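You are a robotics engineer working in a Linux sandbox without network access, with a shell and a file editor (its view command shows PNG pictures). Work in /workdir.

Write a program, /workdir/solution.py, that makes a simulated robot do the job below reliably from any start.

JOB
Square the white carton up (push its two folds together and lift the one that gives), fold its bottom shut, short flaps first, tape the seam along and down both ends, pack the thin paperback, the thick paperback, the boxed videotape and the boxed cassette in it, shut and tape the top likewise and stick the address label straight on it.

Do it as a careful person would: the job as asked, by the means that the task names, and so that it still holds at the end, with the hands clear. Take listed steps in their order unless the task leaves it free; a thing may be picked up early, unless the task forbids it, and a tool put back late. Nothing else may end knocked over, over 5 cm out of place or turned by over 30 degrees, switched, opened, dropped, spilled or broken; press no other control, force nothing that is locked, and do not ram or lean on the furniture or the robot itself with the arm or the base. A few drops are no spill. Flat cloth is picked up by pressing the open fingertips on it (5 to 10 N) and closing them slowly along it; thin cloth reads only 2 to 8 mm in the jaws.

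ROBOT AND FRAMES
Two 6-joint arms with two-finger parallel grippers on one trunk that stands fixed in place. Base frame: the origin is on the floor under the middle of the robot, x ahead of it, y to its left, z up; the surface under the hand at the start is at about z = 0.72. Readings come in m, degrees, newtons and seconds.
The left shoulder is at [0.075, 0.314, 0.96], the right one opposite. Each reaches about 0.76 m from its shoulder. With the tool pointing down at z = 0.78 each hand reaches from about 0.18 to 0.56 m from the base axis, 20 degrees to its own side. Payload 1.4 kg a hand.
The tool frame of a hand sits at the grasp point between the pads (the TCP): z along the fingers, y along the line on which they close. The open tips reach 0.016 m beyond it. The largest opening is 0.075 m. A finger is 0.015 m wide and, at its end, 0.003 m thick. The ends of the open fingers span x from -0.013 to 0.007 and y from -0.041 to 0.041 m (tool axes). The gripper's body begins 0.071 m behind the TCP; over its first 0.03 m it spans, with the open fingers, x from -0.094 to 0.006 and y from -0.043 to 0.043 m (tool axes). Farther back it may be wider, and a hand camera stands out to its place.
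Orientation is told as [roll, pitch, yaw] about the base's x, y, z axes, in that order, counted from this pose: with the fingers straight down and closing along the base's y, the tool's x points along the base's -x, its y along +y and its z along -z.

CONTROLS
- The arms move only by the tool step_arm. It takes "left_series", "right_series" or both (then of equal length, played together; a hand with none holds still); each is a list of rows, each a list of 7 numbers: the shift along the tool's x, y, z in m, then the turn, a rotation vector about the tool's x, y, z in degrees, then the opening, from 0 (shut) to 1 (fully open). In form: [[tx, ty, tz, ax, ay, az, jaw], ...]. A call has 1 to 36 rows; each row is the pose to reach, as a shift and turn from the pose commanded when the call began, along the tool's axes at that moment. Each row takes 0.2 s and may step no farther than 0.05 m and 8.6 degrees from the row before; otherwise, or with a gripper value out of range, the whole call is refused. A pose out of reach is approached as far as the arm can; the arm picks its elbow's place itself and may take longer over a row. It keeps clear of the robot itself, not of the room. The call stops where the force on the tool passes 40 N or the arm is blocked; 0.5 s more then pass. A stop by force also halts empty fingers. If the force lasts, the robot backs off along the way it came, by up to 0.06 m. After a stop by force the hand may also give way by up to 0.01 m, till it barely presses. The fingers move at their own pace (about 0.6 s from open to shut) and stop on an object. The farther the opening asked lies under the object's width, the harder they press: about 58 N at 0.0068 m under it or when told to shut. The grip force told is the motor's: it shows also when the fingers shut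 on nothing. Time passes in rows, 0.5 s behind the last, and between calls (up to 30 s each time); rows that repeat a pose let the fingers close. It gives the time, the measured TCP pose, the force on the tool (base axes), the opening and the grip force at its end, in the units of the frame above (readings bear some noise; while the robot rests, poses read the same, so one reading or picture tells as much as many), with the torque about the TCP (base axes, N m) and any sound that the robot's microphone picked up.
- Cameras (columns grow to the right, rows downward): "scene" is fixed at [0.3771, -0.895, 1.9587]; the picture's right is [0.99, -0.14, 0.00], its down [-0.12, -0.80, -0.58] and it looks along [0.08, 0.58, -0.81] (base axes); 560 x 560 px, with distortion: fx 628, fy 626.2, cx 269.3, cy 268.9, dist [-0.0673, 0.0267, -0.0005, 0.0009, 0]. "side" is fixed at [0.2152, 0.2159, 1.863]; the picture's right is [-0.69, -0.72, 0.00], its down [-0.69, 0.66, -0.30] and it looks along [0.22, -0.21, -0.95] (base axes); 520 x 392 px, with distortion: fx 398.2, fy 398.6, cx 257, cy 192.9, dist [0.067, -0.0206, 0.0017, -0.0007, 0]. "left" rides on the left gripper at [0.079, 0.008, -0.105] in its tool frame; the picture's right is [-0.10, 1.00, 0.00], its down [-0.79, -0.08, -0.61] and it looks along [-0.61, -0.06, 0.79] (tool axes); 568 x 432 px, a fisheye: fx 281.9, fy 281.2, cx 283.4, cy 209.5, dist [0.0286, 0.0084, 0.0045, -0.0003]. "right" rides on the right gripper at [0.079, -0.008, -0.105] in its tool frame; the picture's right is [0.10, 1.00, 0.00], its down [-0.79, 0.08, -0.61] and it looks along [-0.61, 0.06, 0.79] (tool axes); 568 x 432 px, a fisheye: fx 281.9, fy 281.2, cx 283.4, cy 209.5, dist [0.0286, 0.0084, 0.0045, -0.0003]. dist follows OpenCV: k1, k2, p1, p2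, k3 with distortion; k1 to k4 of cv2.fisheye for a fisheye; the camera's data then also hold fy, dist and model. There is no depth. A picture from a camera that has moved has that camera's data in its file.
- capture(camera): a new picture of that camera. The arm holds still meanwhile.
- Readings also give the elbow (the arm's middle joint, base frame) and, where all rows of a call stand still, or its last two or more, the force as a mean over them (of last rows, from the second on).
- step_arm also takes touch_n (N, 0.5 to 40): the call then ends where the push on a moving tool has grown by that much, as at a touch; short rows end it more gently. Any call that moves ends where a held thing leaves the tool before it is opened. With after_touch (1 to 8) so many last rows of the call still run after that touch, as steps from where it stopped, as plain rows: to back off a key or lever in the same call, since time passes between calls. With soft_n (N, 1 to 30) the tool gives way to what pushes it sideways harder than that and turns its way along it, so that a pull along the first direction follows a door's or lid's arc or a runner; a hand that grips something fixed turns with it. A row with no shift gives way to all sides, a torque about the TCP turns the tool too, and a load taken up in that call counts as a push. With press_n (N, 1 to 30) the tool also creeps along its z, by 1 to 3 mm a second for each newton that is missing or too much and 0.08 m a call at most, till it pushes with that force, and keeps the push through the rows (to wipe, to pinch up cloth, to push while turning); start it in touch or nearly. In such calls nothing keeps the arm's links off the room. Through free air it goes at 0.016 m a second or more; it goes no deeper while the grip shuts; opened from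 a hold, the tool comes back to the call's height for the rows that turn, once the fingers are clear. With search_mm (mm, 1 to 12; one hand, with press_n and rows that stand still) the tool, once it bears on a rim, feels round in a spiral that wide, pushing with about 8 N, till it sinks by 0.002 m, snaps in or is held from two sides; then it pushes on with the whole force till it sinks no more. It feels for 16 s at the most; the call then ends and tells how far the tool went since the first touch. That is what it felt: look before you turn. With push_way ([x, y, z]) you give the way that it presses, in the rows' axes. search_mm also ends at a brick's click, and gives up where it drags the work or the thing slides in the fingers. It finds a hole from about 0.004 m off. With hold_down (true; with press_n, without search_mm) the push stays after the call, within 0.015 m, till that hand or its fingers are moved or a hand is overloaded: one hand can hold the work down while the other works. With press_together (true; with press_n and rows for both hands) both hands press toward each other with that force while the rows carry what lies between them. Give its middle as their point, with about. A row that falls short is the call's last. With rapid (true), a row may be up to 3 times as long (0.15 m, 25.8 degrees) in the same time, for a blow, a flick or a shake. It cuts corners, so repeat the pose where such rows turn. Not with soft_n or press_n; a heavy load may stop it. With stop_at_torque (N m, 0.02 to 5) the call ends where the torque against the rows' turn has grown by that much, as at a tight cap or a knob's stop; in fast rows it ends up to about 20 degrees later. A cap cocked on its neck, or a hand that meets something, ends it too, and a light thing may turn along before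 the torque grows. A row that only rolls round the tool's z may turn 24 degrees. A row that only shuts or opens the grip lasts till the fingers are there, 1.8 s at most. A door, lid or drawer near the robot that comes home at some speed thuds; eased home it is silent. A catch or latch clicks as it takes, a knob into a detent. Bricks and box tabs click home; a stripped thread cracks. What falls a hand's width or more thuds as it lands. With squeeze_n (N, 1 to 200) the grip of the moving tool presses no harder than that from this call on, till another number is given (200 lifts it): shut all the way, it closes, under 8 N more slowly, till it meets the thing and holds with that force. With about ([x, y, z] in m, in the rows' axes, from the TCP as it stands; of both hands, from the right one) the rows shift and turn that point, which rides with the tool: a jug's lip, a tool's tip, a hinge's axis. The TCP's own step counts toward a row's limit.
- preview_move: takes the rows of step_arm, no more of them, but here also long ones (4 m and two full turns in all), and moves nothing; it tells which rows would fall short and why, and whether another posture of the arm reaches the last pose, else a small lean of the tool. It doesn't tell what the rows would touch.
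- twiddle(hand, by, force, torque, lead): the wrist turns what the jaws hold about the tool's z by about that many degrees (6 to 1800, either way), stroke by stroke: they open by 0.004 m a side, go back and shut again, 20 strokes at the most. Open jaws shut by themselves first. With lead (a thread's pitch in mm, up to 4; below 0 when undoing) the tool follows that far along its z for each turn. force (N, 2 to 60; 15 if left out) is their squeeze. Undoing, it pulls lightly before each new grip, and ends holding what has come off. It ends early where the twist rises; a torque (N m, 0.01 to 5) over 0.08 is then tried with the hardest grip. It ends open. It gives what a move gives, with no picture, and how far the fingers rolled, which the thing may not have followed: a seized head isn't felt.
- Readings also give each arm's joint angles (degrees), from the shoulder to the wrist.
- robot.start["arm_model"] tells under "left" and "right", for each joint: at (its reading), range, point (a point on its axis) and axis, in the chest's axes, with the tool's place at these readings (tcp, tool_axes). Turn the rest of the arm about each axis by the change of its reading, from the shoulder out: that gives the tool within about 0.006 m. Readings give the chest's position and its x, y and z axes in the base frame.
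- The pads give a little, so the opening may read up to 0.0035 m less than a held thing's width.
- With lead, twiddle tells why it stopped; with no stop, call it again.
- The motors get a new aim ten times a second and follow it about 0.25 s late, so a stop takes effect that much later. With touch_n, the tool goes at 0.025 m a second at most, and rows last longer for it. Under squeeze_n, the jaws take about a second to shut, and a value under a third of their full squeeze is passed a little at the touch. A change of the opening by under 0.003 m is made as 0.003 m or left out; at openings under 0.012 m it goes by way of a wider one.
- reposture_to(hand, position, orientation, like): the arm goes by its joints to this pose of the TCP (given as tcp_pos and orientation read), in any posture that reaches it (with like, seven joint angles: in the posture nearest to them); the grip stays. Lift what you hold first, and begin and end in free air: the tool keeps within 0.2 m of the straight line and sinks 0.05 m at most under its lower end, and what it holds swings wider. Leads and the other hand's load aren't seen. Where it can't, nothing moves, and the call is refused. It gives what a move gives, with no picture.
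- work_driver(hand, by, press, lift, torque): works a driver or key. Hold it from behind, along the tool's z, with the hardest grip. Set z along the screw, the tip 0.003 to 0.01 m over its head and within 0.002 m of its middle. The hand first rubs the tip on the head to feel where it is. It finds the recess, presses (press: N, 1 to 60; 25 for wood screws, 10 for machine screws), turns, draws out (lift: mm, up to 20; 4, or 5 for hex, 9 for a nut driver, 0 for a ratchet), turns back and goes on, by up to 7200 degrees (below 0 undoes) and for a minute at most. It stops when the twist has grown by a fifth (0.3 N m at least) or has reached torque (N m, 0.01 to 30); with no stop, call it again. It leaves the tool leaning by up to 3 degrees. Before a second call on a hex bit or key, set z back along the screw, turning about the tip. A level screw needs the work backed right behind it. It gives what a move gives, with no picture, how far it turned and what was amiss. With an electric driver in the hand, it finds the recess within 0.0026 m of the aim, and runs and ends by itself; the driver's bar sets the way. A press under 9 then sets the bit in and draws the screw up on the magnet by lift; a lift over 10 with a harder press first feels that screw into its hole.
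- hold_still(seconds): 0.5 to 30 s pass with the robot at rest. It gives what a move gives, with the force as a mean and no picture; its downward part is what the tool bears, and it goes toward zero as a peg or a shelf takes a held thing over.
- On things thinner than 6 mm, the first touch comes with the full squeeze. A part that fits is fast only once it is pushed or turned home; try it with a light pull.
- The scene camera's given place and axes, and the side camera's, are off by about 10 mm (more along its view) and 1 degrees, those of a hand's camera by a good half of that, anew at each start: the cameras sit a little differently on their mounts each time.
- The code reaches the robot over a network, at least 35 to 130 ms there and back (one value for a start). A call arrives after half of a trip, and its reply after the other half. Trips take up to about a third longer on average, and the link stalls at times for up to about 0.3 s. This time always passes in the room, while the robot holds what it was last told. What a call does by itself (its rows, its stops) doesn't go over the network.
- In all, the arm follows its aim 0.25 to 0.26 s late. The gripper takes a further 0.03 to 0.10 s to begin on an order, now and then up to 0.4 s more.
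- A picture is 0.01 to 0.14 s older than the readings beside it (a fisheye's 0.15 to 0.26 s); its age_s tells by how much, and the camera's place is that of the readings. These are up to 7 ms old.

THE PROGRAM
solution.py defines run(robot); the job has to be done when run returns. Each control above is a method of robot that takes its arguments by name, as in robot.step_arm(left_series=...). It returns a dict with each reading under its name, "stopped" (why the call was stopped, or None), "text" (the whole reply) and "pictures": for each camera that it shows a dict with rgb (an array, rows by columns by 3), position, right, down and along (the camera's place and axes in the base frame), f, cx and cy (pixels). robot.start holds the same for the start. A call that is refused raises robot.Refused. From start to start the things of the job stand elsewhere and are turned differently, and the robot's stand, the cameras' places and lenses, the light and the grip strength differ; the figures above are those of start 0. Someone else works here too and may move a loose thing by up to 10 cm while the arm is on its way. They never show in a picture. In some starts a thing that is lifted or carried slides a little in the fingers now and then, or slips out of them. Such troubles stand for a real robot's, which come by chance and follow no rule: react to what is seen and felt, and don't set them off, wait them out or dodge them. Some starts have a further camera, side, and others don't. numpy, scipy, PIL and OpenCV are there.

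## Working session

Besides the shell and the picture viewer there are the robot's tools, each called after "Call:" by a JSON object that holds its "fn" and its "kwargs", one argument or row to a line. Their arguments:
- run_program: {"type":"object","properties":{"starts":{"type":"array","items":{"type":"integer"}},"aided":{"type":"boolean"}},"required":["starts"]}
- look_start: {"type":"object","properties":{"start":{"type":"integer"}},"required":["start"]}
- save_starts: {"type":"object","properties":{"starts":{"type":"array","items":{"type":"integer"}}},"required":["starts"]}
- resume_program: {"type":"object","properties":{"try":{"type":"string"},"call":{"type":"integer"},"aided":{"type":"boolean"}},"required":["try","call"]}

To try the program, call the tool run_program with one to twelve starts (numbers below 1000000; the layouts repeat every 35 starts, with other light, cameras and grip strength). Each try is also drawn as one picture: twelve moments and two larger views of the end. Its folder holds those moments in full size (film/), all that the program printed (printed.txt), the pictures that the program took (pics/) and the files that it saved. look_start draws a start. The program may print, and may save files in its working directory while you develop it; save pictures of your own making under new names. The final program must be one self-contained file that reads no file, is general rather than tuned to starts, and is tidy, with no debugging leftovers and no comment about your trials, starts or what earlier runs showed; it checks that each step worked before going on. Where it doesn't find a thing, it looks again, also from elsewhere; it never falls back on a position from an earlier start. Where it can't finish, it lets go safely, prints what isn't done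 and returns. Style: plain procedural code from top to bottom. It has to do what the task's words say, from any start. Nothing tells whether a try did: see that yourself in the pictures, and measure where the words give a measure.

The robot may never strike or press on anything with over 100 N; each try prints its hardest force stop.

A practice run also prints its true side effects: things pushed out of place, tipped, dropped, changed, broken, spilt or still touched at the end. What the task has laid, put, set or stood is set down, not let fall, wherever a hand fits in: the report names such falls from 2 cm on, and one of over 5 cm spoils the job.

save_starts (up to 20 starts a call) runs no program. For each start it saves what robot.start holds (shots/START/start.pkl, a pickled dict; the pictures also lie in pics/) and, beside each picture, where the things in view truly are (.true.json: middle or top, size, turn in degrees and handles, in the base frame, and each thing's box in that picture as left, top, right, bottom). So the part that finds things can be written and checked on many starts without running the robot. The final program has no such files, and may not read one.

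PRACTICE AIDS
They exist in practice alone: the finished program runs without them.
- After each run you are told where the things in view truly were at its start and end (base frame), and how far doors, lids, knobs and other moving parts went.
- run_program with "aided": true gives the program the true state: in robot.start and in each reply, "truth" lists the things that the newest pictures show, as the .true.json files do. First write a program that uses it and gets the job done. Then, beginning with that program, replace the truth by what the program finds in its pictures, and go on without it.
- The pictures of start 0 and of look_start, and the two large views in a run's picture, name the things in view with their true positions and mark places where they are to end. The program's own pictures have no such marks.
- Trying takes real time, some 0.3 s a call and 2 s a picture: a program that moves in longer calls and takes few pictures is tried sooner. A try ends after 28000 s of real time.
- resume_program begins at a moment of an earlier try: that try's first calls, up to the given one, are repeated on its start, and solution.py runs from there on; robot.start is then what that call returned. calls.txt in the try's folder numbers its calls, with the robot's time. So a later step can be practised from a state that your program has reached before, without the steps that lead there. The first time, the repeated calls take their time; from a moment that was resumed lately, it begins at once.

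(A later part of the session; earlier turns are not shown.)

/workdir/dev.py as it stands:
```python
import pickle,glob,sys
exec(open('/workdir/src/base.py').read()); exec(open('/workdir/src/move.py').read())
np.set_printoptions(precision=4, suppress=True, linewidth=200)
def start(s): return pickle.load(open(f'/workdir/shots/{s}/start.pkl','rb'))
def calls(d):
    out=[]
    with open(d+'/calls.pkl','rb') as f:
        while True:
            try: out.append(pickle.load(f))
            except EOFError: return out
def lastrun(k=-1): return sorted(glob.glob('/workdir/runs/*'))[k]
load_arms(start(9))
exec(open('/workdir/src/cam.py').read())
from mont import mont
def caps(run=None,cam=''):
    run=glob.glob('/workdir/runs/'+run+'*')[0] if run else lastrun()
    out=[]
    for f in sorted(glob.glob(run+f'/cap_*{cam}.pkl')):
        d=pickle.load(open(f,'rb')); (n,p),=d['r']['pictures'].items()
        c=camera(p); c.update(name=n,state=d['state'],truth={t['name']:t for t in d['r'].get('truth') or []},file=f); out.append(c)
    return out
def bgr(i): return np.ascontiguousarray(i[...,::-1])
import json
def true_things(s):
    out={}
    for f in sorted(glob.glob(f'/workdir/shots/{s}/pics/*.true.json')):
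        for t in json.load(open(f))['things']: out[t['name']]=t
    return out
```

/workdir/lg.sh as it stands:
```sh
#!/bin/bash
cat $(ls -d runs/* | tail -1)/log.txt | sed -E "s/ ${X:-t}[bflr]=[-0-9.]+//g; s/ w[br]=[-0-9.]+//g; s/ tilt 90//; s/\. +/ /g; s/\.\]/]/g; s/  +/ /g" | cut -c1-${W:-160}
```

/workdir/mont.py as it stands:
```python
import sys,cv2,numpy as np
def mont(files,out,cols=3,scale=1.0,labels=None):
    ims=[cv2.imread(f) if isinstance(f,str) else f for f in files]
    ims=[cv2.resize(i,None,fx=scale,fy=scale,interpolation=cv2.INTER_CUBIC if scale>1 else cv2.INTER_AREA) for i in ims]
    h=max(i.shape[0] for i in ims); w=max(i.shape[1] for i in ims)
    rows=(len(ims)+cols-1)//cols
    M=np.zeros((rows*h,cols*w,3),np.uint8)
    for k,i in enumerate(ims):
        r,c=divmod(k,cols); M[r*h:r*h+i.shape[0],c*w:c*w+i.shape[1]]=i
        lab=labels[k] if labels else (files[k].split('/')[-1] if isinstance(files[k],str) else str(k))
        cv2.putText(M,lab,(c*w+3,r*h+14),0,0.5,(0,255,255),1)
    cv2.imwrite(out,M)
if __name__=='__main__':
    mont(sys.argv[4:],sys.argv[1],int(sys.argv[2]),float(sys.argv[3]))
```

Call:
{"fn": "run_program", "kwargs": {
  "starts": [9,0,6,13,20,27],
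  "aided": true
}}

```text
start 9: the program ran to its end; ended at 41 s after 28 calls; force stops 0; side effects: none; picture: runs/060_start9/film.png
truly, at the start (base frame, m): white carton middle [0.495, 0.045, 0.722], turned -90.0 degrees; thin paperback middle [0.639, 0.417, 0.782], turned -132.0 degrees; white carton inside top [0.437, 0.045, 0.798], turned -90.0 degrees; thick paperback middle [0.601, 0.375, 0.783], turned -132.0 degrees; boxed videotape middle [0.561, 0.331, 0.78], turned -132.0 degrees; boxed cassette middle [0.525, 0.292, 0.763], turned -132.0 degrees; address label middle [0.445, -0.448, 0.803], turned -90.0 degrees; white carton back bottom flap middle [0.393, -0.105, 0.731], turned to 0.0 degrees (shut 90.0, open 0.0); white carton front bottom flap middle [0.393, 0.045, 0.722], turned to 0.0 degrees (shut 90.0, open 0.0); white carton left bottom flap middle [0.397, 0.08, 0.728], turned to 0.0 degrees (shut 90.0, open 0.0); white carton back wall middle [0.494, -0.105, 0.731], turned to 178.0 degrees (shut 90.0, open 0.0); white carton left wall middle [0.495, 0.08, 0.728], turned to 2.0 degrees (shut 90.0, open 0.0); white carton back top flap middle [0.596, -0.105, 0.731], turned to 0.0 degrees (shut 90.0, open 0.0); white carton front top flap middle [0.596, 0.045, 0.722], turned to 0.0 degrees (shut 90.0, open 0.0); white carton left top flap middle [0.592, 0.08, 0.728], turned to 0.0 degrees (shut 90.0, open 0.0); blue tape gun middle [0.508, -0.306, 0.757], turned 2.0 degrees
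truly, at the end (base frame, m): white carton middle [0.495, 0.045, 0.722], turned -90.0 degrees; thin paperback middle [0.639, 0.417, 0.782], turned -132.0 degrees; white carton inside top [0.437, 0.045, 0.798], turned -90.0 degrees; thick paperback middle [0.601, 0.375, 0.783], turned -132.0 degrees; boxed videotape middle [0.561, 0.331, 0.78], turned -132.0 degrees; boxed cassette middle [0.525, 0.292, 0.763], turned -132.0 degrees; address label middle [0.445, -0.448, 0.803], turned -90.0 degrees; order rack middle [0.582, 0.355, 0.735], turned -132.0 degrees; white carton left bottom flap middle [0.397, 0.08, 0.728], turned to 0.0 degrees (shut 90.0, open 0.0); white carton left wall middle [0.495, 0.08, 0.728], turned to 2.0 degrees (shut 90.0, open 0.0); white carton front bottom flap middle [0.393, 0.045, 0.722], turned to 0.0 degrees (shut 90.0, open 0.0)
truly, parts that move: white carton back bottom flap turns from 90 (shut) to 0 (open) degrees: 0 at the start, 0 to 0 on the way, 0 at the end; white carton front bottom flap turns from 90 (shut) to 0 (open) degrees: 0 at the start, 0 to 0 on the way, 0 at the end; white carton left bottom flap turns from 90 (shut) to 0 (open) degrees: 0 at the start, 0 to 0 on the way, 0 at the end; white carton back wall turns from 90 (shut) to 0 (open) degrees: 178 at the start, 178 to 178 on the way, 178 at the end; white carton left wall turns from 90 (shut) to 0 (open) degrees: 2 at the start, 2 to 2 on the way, 2 at the end; white carton back top flap turns from 90 (shut) to 0 (open) degrees: 0 at the start, 0 to 0 on the way, 0 at the end; white carton front top flap turns from 90 (shut) to 0 (open) degrees: 0 at the start, 0 to 0 on the way, 0 at the end; white carton left top flap turns from 90 (shut) to 0 (open) degrees: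 0 at the start, 0 to 0 on the way, 0 at the end

start 0: the program ran to its end; ended at 40 s after 28 calls; force stops 0; side effects: none; picture: runs/060_start0/film.png
truly, at the start (base frame, m): white carton middle [0.461, 0.038, 0.722], turned -67.0 degrees; thin paperback middle [0.429, 0.401, 0.782], turned -59.0 degrees; white carton inside top [0.409, 0.016, 0.798], turned -67.0 degrees; thick paperback middle [0.457, 0.353, 0.783], turned -59.0 degrees; boxed videotape middle [0.488, 0.302, 0.78], turned -59.0 degrees; boxed cassette middle [0.515, 0.257, 0.763], turned -59.0 degrees; address label middle [0.405, -0.487, 0.803], turned -84.0 degrees; white carton front bottom flap middle [0.368, -0.002, 0.722], turned to 0.0 degrees (shut 90.0, open 0.0); white carton left bottom flap middle [0.358, 0.032, 0.728], turned to 0.0 degrees (shut 90.0, open 0.0); white carton back bottom flap middle [0.428, -0.14, 0.731], turned to 0.0 degrees (shut 90.0, open 0.0); white carton right bottom flap middle [0.445, -0.17, 0.724], turned to -0.0 degrees (shut 90.0, open 0.0); white carton left wall middle [0.447, 0.071, 0.728], turned to 2.0 degrees (shut 90.0, open 0.0); white carton back wall middle [0.521, -0.099, 0.731], turned to 178.0 degrees (shut 90.0, open 0.0); white carton right wall middle [0.535, -0.132, 0.724], turned to 2.0 degrees (shut 90.0, open 0.0); blue tape gun middle [0.454, -0.339, 0.757], turned 8.0 degrees; order rack middle [0.472, 0.329, 0.735], turned -59.0 degrees
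truly, at the end (base frame, m): white carton middle [0.461, 0.038, 0.722], turned -67.0 degrees; thin paperback middle [0.429, 0.401, 0.782], turned -59.0 degrees; white carton inside top [0.409, 0.016, 0.798], turned -67.0 degrees; thick paperback middle [0.457, 0.353, 0.783], turned -59.0 degrees; boxed videotape middle [0.488, 0.302, 0.78], turned -59.0 degrees; boxed cassette middle [0.515, 0.257, 0.763], turned -59.0 degrees; address label middle [0.405, -0.487, 0.803], turned -84.0 degrees; order rack middle [0.472, 0.329, 0.735], turned -59.0 degrees; white carton left wall middle [0.447, 0.071, 0.728], turned to 2.0 degrees (shut 90.0, open 0.0); white carton left top flap middle [0.537, 0.109, 0.728], turned to 0.0 degrees (shut 90.0, open 0.0); white carton left bottom flap middle [0.358, 0.032, 0.728], turned to 0.0 degrees (shut 90.0, open 0.0); white carton front top flap middle [0.554, 0.079, 0.722], turned to 0.0 degrees (shut 90.0, open 0.0)
truly, parts that move: white carton front bottom flap turns from 90 (shut) to 0 (open) degrees: 0 at the start, 0 to 0 on the way, 0 at the end; white carton left bottom flap turns from 90 (shut) to 0 (open) degrees: 0 at the start, 0 to 0 on the way, 0 at the end; white carton back bottom flap turns from 90 (shut) to 0 (open) degrees: 0 at the start, 0 to 0 on the way, 0 at the end; white carton right bottom flap turns from 90 (shut) to 0 (open) degrees: -0 at the start, -0 to -0 on the way, -0 at the end; white carton left wall turns from 90 (shut) to 0 (open) degrees: 2 at the start, 2 to 2 on the way, 2 at the end; white carton back wall turns from 90 (shut) to 0 (open) degrees: 178 at the start, 178 to 178 on the way, 178 at the end; white carton right wall turns from 90 (shut) to 0 (open) degrees: 2 at the start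, 2 to 2 on the way, 2 at the end; white carton left top flap turns from 90 (shut) to 0 (open) degrees: 0 at the start, 0 to 0 on the way, 0 at the end

start 6: the program ran to its end; ended at 40 s after 28 calls; force stops 0; side effects: none; picture: runs/060_start6/film.png
truly, at the start (base frame, m): white carton middle [0.381, 0.2, 0.722], turned 13.0 degrees; thin paperback middle [0.46, 0.446, 0.782], turned 126.0 degrees; white carton inside top [0.393, 0.145, 0.798], turned 13.0 degrees; thick paperback middle [0.427, 0.491, 0.783], turned 126.0 degrees; boxed videotape middle [0.392, 0.539, 0.78], turned 126.0 degrees; boxed cassette middle [0.36, 0.582, 0.763], turned 126.0 degrees; address label middle [0.381, -0.376, 0.803], turned -79.0 degrees; label feeder middle [0.407, -0.371, 0.765], turned -79.0 degrees; blue tape gun middle [0.415, -0.224, 0.757], turned 13.0 degrees; taping board middle [0.431, -0.296, 0.724], turned -79.0 degrees; order rack middle [0.411, 0.513, 0.735], turned 126.0 degrees; orange t-shirt middle [0.741, -0.402, 0.752], its own corners (two of the hem, then the upper outer ends) [[0.745, -0.481, 0.721], [0.737, -0.409, 0.721], [0.839, -0.353, 0.721], [0.664, -0.457, 0.721]], the middle of its top edge [0.763, -0.318, 0.725], 20% lying open; white carton left top flap middle [0.326, 0.288, 0.728], turned to 0.0 degrees (shut 90.0, open 0.0); white carton front top flap middle [0.359, 0.299, 0.722], turned to 0.0 degrees (shut 90.0, open 0.0); white carton left bottom flap middle [0.368, 0.098, 0.728], turned to 0.0 degrees (shut 90.0, open 0.0); white carton front bottom flap middle [0.403, 0.101, 0.722], turned to 0.0 degrees (shut 90.0, open 0.0)
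truly, at the end (base frame, m): white carton middle [0.381, 0.2, 0.722], turned 13.0 degrees; thin paperback middle [0.46, 0.446, 0.782], turned 126.0 degrees; white carton inside top [0.393, 0.145, 0.798], turned 13.0 degrees; thick paperback middle [0.427, 0.491, 0.783], turned 126.0 degrees; boxed videotape middle [0.392, 0.539, 0.78], turned 126.0 degrees; boxed cassette middle [0.36, 0.582, 0.763], turned 126.0 degrees; address label middle [0.381, -0.376, 0.803], turned -79.0 degrees; white carton left top flap middle [0.326, 0.288, 0.728], turned to 0.0 degrees (shut 90.0, open 0.0); white carton front top flap middle [0.359, 0.299, 0.722], turned to 0.0 degrees (shut 90.0, open 0.0); white carton back top flap middle [0.505, 0.332, 0.731], turned to 0.0 degrees (shut 90.0, open 0.0); order rack middle [0.411, 0.513, 0.735], turned 126.0 degrees; white carton left wall middle [0.347, 0.193, 0.728], turned to 2.0 degrees (shut 90.0, open 0.0); white carton back wall middle [0.527, 0.233, 0.731], turned to 178.0 degrees (shut 90.0, open 0.0); white carton left bottom flap middle [0.368, 0.098, 0.728], turned to 0.0 degrees (shut 90.0, open 0.0); white carton front bottom flap middle [0.403, 0.101, 0.722], turned to 0.0 degrees (shut 90.0, open 0.0); white carton back bottom flap middle [0.549, 0.134, 0.731], turned to 0.0 degrees (shut 90.0, open 0.0)
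truly, parts that move: white carton left top flap turns from 90 (shut) to 0 (open) degrees: 0 at the start, 0 to 0 on the way, 0 at the end; white carton front top flap turns from 90 (shut) to 0 (open) degrees: 0 at the start, 0 to 0 on the way, 0 at the end; white carton left bottom flap turns from 90 (shut) to 0 (open) degrees: 0 at the start, 0 to 0 on the way, 0 at the end; white carton front bottom flap turns from 90 (shut) to 0 (open) degrees: 0 at the start, 0 to 0 on the way, 0 at the end; white carton left wall turns from 90 (shut) to 0 (open) degrees: 2 at the start, 2 to 2 on the way, 2 at the end; white carton back wall turns from 90 (shut) to 0 (open) degrees: 178 at the start, 178 to 178 on the way, 178 at the end; white carton back top flap turns from 90 (shut) to 0 (open) degrees: 0 at the start, 0 to 0 on the way, 0 at the end; white carton back bottom flap turns from 90 (shut) to 0 (open) degrees: 0 at the start, 0 to 0 on the way, 0 at the end

start 13: the program ran to its end; ended at 43 s after 28 calls; force stops 0; side effects: none; picture: runs/060_start13/film.png
truly, at the start (base frame, m): white carton middle [0.506, 0.174, 0.722], turned -64.0 degrees; thin paperback middle [0.318, 0.458, 0.782], turned -13.0 degrees; white carton inside top [0.455, 0.15, 0.798], turned -64.0 degrees; thick paperback middle [0.373, 0.445, 0.783], turned -13.0 degrees; boxed videotape middle [0.431, 0.432, 0.78], turned -13.0 degrees; boxed cassette middle [0.482, 0.42, 0.763], turned -13.0 degrees; address label middle [0.424, -0.37, 0.803], turned -88.0 degrees; label feeder middle [0.45, -0.369, 0.765], turned -88.0 degrees; taping board middle [0.487, -0.3, 0.724], turned -88.0 degrees; blue tape gun middle [0.483, -0.226, 0.757], turned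 4.0 degrees; order rack middle [0.4, 0.439, 0.735], turned -13.0 degrees; white carton right bottom flap middle [0.499, -0.035, 0.724], turned to -0.0 degrees (shut 90.0, open 0.0); white carton back bottom flap middle [0.48, -0.005, 0.731], turned to 0.0 degrees (shut 90.0, open 0.0); white carton left bottom flap middle [0.403, 0.164, 0.728], turned to 0.0 degrees (shut 90.0, open 0.0); white carton left wall middle [0.491, 0.206, 0.728], turned to 2.0 degrees (shut 90.0, open 0.0); white carton front bottom flap middle [0.415, 0.13, 0.722], turned to 0.0 degrees (shut 90.0, open 0.0)
truly, at the end (base frame, m): white carton middle [0.506, 0.174, 0.722], turned -64.0 degrees; thin paperback middle [0.318, 0.458, 0.782], turned -13.0 degrees; white carton inside top [0.455, 0.15, 0.798], turned -64.0 degrees; thick paperback middle [0.373, 0.445, 0.783], turned -13.0 degrees; boxed videotape middle [0.431, 0.432, 0.78], turned -13.0 degrees; boxed cassette middle [0.482, 0.42, 0.763], turned -13.0 degrees; address label middle [0.424, -0.37, 0.803], turned -88.0 degrees; order rack middle [0.4, 0.439, 0.735], turned -13.0 degrees; white carton left wall middle [0.491, 0.206, 0.728], turned to 2.0 degrees (shut 90.0, open 0.0); white carton left bottom flap middle [0.403, 0.164, 0.728], turned to 0.0 degrees (shut 90.0, open 0.0); white carton left top flap middle [0.579, 0.248, 0.728], turned to 0.0 degrees (shut 90.0, open 0.0); white carton front bottom flap middle [0.415, 0.13, 0.722], turned to 0.0 degrees (shut 90.0, open 0.0); white carton front top flap middle [0.598, 0.218, 0.722], turned to 0.0 degrees (shut 90.0, open 0.0)
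truly, parts that move: white carton right bottom flap turns from 90 (shut) to 0 (open) degrees: -0 at the start, -0 to -0 on the way, -0 at the end; white carton back bottom flap turns from 90 (shut) to 0 (open) degrees: 0 at the start, 0 to 0 on the way, 0 at the end; white carton left bottom flap turns from 90 (shut) to 0 (open) degrees: 0 at the start, 0 to 0 on the way, 0 at the end; white carton left wall turns from 90 (shut) to 0 (open) degrees: 2 at the start, 2 to 2 on the way, 2 at the end; white carton front bottom flap turns from 90 (shut) to 0 (open) degrees: 0 at the start, 0 to 0 on the way, 0 at the end; white carton back wall turns from 90 (shut) to 0 (open) degrees: 178 at the start, 178 to 178 on the way, 178 at the end; white carton left top flap turns from 90 (shut) to 0 (open) degrees: 0 at the start, 0 to 0 on the way, 0 at the end; white carton front top flap turns from 90 (shut) to 0 (open) degrees: 0 at the start, 0 to 0 on the way, 0 at the end

start 20: the program ran to its end; ended at 42 s after 28 calls; force stops 0; side effects: none; picture: runs/060_start20/film.png
truly, at the start (base frame, m): white carton middle [0.475, 0.025, 0.722], turned -98.0 degrees; thin paperback middle [0.543, 0.394, 0.782], turned -131.0 degrees; white carton inside top [0.419, 0.033, 0.798], turned -98.0 degrees; thick paperback middle [0.506, 0.352, 0.783], turned -131.0 degrees; boxed videotape middle [0.467, 0.307, 0.78], turned -131.0 degrees; boxed cassette middle [0.432, 0.267, 0.763], turned -131.0 degrees; address label middle [0.409, -0.456, 0.803], turned -90.0 degrees; white carton back bottom flap middle [0.354, -0.11, 0.731], turned to 0.0 degrees (shut 90.0, open 0.0); white carton right bottom flap middle [0.353, -0.145, 0.724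], turned to -0.0 degrees (shut 90.0, open 0.0); white carton front bottom flap middle [0.375, 0.039, 0.722], turned to 0.0 degrees (shut 90.0, open 0.0); white carton back wall middle [0.454, -0.124, 0.731], turned to 178.0 degrees (shut 90.0, open 0.0); white carton left bottom flap middle [0.384, 0.073, 0.728], turned to 0.0 degrees (shut 90.0, open 0.0); white carton left wall middle [0.48, 0.059, 0.728], turned to 2.0 degrees (shut 90.0, open 0.0); white carton back top flap middle [0.554, -0.138, 0.731], turned to 0.0 degrees (shut 90.0, open 0.0); order rack middle [0.488, 0.331, 0.735], turned -131.0 degrees; blue tape gun middle [0.472, -0.313, 0.757], turned 2.0 degrees
truly, at the end (base frame, m): white carton middle [0.475, 0.025, 0.722], turned -98.0 degrees; thin paperback middle [0.543, 0.394, 0.782], turned -131.0 degrees; white carton inside top [0.419, 0.033, 0.798], turned -98.0 degrees; thick paperback middle [0.506, 0.352, 0.783], turned -131.0 degrees; boxed videotape middle [0.467, 0.307, 0.78], turned -131.0 degrees; boxed cassette middle [0.432, 0.267, 0.763], turned -131.0 degrees; address label middle [0.409, -0.456, 0.803], turned -90.0 degrees; order rack middle [0.488, 0.331, 0.735], turned -131.0 degrees; white carton left bottom flap middle [0.384, 0.073, 0.728], turned to 0.0 degrees (shut 90.0, open 0.0); white carton left wall middle [0.48, 0.059, 0.728], turned to 2.0 degrees (shut 90.0, open 0.0); white carton front bottom flap middle [0.375, 0.039, 0.722], turned to 0.0 degrees (shut 90.0, open 0.0)
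truly, parts that move: white carton back bottom flap turns from 90 (shut) to 0 (open) degrees: 0 at the start, 0 to 0 on the way, 0 at the end; white carton right bottom flap turns from 90 (shut) to 0 (open) degrees: -0 at the start, -0 to -0 on the way, -0 at the end; white carton front bottom flap turns from 90 (shut) to 0 (open) degrees: 0 at the start, 0 to 0 on the way, 0 at the end; white carton back wall turns from 90 (shut) to 0 (open) degrees: 178 at the start, 178 to 178 on the way, 178 at the end; white carton left bottom flap turns from 90 (shut) to 0 (open) degrees: 0 at the start, 0 to 0 on the way, 0 at the end; white carton left wall turns from 90 (shut) to 0 (open) degrees: 2 at the start, 2 to 2 on the way, 2 at the end; white carton back top flap turns from 90 (shut) to 0 (open) degrees: 0 at the start, 0 to 0 on the way, 0 at the end; white carton right wall turns from 90 (shut) to 0 (open) degrees: 2 at the start, 2 to 2 on the way, 2 at the end

start 27: the program ran to its end; ended at 40 s after 28 calls; force stops 0; side effects: none; picture: runs/060_start27/film.png
truly, at the start (base frame, m): thin paperback middle [0.417, 0.274, 0.782], turned 88.0 degrees; white carton inside top [0.389, 0.062, 0.798], turned -84.0 degrees; thick paperback middle [0.418, 0.33, 0.783], turned 88.0 degrees; boxed videotape middle [0.42, 0.39, 0.78], turned 88.0 degrees; boxed cassette middle [0.422, 0.443, 0.763], turned 88.0 degrees; address label middle [0.485, -0.428, 0.803], turned -80.0 degrees; white carton back bottom flap middle [0.36, -0.091, 0.731], turned to 0.0 degrees (shut 90.0, open 0.0); white carton front bottom flap middle [0.345, 0.058, 0.722], turned to 0.0 degrees (shut 90.0, open 0.0); white carton left bottom flap middle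 [0.346, 0.093, 0.728], turned to 0.0 degrees (shut 90.0, open 0.0); white carton back wall middle [0.461, -0.081, 0.731], turned to 178.0 degrees (shut 90.0, open 0.0); white carton left wall middle [0.443, 0.103, 0.728], turned to 2.0 degrees (shut 90.0, open 0.0); order rack middle [0.419, 0.358, 0.735], turned 88.0 degrees; white carton back top flap middle [0.562, -0.072, 0.731], turned to 0.0 degrees (shut 90.0, open 0.0); white carton front top flap middle [0.547, 0.078, 0.722], turned to 0.0 degrees (shut 90.0, open 0.0); white carton left top flap middle [0.54, 0.112, 0.728], turned to 0.0 degrees (shut 90.0, open 0.0); blue tape gun middle [0.523, -0.277, 0.757], turned 12.0 degrees
truly, at the end (base frame, m): white carton middle [0.446, 0.068, 0.722], turned -84.0 degrees; thin paperback middle [0.417, 0.274, 0.782], turned 88.0 degrees; white carton inside top [0.389, 0.062, 0.798], turned -84.0 degrees; thick paperback middle [0.418, 0.33, 0.783], turned 88.0 degrees; boxed videotape middle [0.42, 0.39, 0.78], turned 88.0 degrees; boxed cassette middle [0.422, 0.443, 0.763], turned 88.0 degrees; address label middle [0.485, -0.428, 0.803], turned -80.0 degrees; order rack middle [0.419, 0.358, 0.735], turned 88.0 degrees; white carton left wall middle [0.443, 0.103, 0.728], turned to 2.0 degrees (shut 90.0, open 0.0); white carton left bottom flap middle [0.346, 0.093, 0.728], turned to 0.0 degrees (shut 90.0, open 0.0); white carton left top flap middle [0.54, 0.112, 0.728], turned to 0.0 degrees (shut 90.0, open 0.0); white carton front bottom flap middle [0.345, 0.058, 0.722], turned to 0.0 degrees (shut 90.0, open 0.0); white carton front top flap middle [0.547, 0.078, 0.722], turned to 0.0 degrees (shut 90.0, open 0.0)
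truly, parts that move: white carton back bottom flap turns from 90 (shut) to 0 (open) degrees: 0 at the start, 0 to 0 on the way, 0 at the end; white carton front bottom flap turns from 90 (shut) to 0 (open) degrees: 0 at the start, 0 to 0 on the way, 0 at the end; white carton left bottom flap turns from 90 (shut) to 0 (open) degrees: 0 at the start, 0 to 0 on the way, 0 at the end; white carton back wall turns from 90 (shut) to 0 (open) degrees: 178 at the start, 178 to 178 on the way, 178 at the end; white carton left wall turns from 90 (shut) to 0 (open) degrees: 2 at the start, 2 to 2 on the way, 2 at the end; white carton back top flap turns from 90 (shut) to 0 (open) degrees: 0 at the start, 0 to 0 on the way, 0 at the end; white carton front top flap turns from 90 (shut) to 0 (open) degrees: 0 at the start, 0 to 0 on the way, 0 at the end; white carton left top flap turns from 90 (shut) to 0 (open) degrees: 0 at the start, 0 to 0 on the way, 0 at the end
```

```bash
cd /workdir; ls -d runs/06*; for r in runs/06*; do stat -c '%y' $r/film.png; done; ./lg.sh | head -9; python3 - <<'P'
exec(open('/workdir/dev.py').read())
C=caps(lastrun()[-11:].split('/')[-1][:3])
mont([bgr(c['rgb']) for c in C if c['name']=='right']+[bgr(c['rgb']) for c in C if c['name']=='left'][::-1],'v/a.png',6,0.46,['']*18)
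P
```

```text
runs/060_start0
runs/060_start13
runs/060_start20
runs/060_start27
runs/060_start6
runs/060_start9
1970-01-01 00:00:00.000000000 +0000
1970-01-01 00:00:00.000000000 +0000
1970-01-01 00:00:00.000000000 +0000
1970-01-01 00:00:00.000000000 +0000
1970-01-01 00:00:00.000000000 +0000
1970-01-01 00:00:00.000000000 +0000
[pose] t=4.6 
 l p=[0.3804 0.1594 1.2159] err=[-2 -1 -3] rerr=[-0 1 -0] F=[-1.4 0.4 -2.7] w=0.0749 q=[ 46 -1 70 76 126 -86]
 r p=[ 0.3682 -0.362 1.0221] err=[-2 0 -1] rerr=[-0 1 -1] F=[-2.2 0.9 -1.9] w=0.0749 q=[-21 10 85 76 70 -4]
[pose] t=9.3 
 l p=[0.245 0.0748 0.9522] err=[-0 2 1] rerr=[ 0 -0 -0] F=[-1.3 2.1 1.2] w=0.0749 q=[ 47 7 103 64 92 34]
 r p=[ 0.4183 -0.4476 1.0565] err=[-1 2 -1] rerr=[ 1 0 -1] F=[0.8 0.1 0.9] w=0.0749 q=[-17 13 74 75 88 -78]
[pose] t=12.9 
 l p=[0.2593 0.0702 1.1109] err=[ 2 -1 -1] rerr=[ 0 -1 -0] F=[-1.3 -0.8 -2.2] w=0.0749 q=[35 -8 87 78 80 77]
 r p=[ 0.4195 -0.3675 0.9873] err=[ 0 1 -2] rerr=[0 1 1] F=[4.8 1.1 1.2] w=0.0749 q=[ 10 -2 122 28 124 -72]
```

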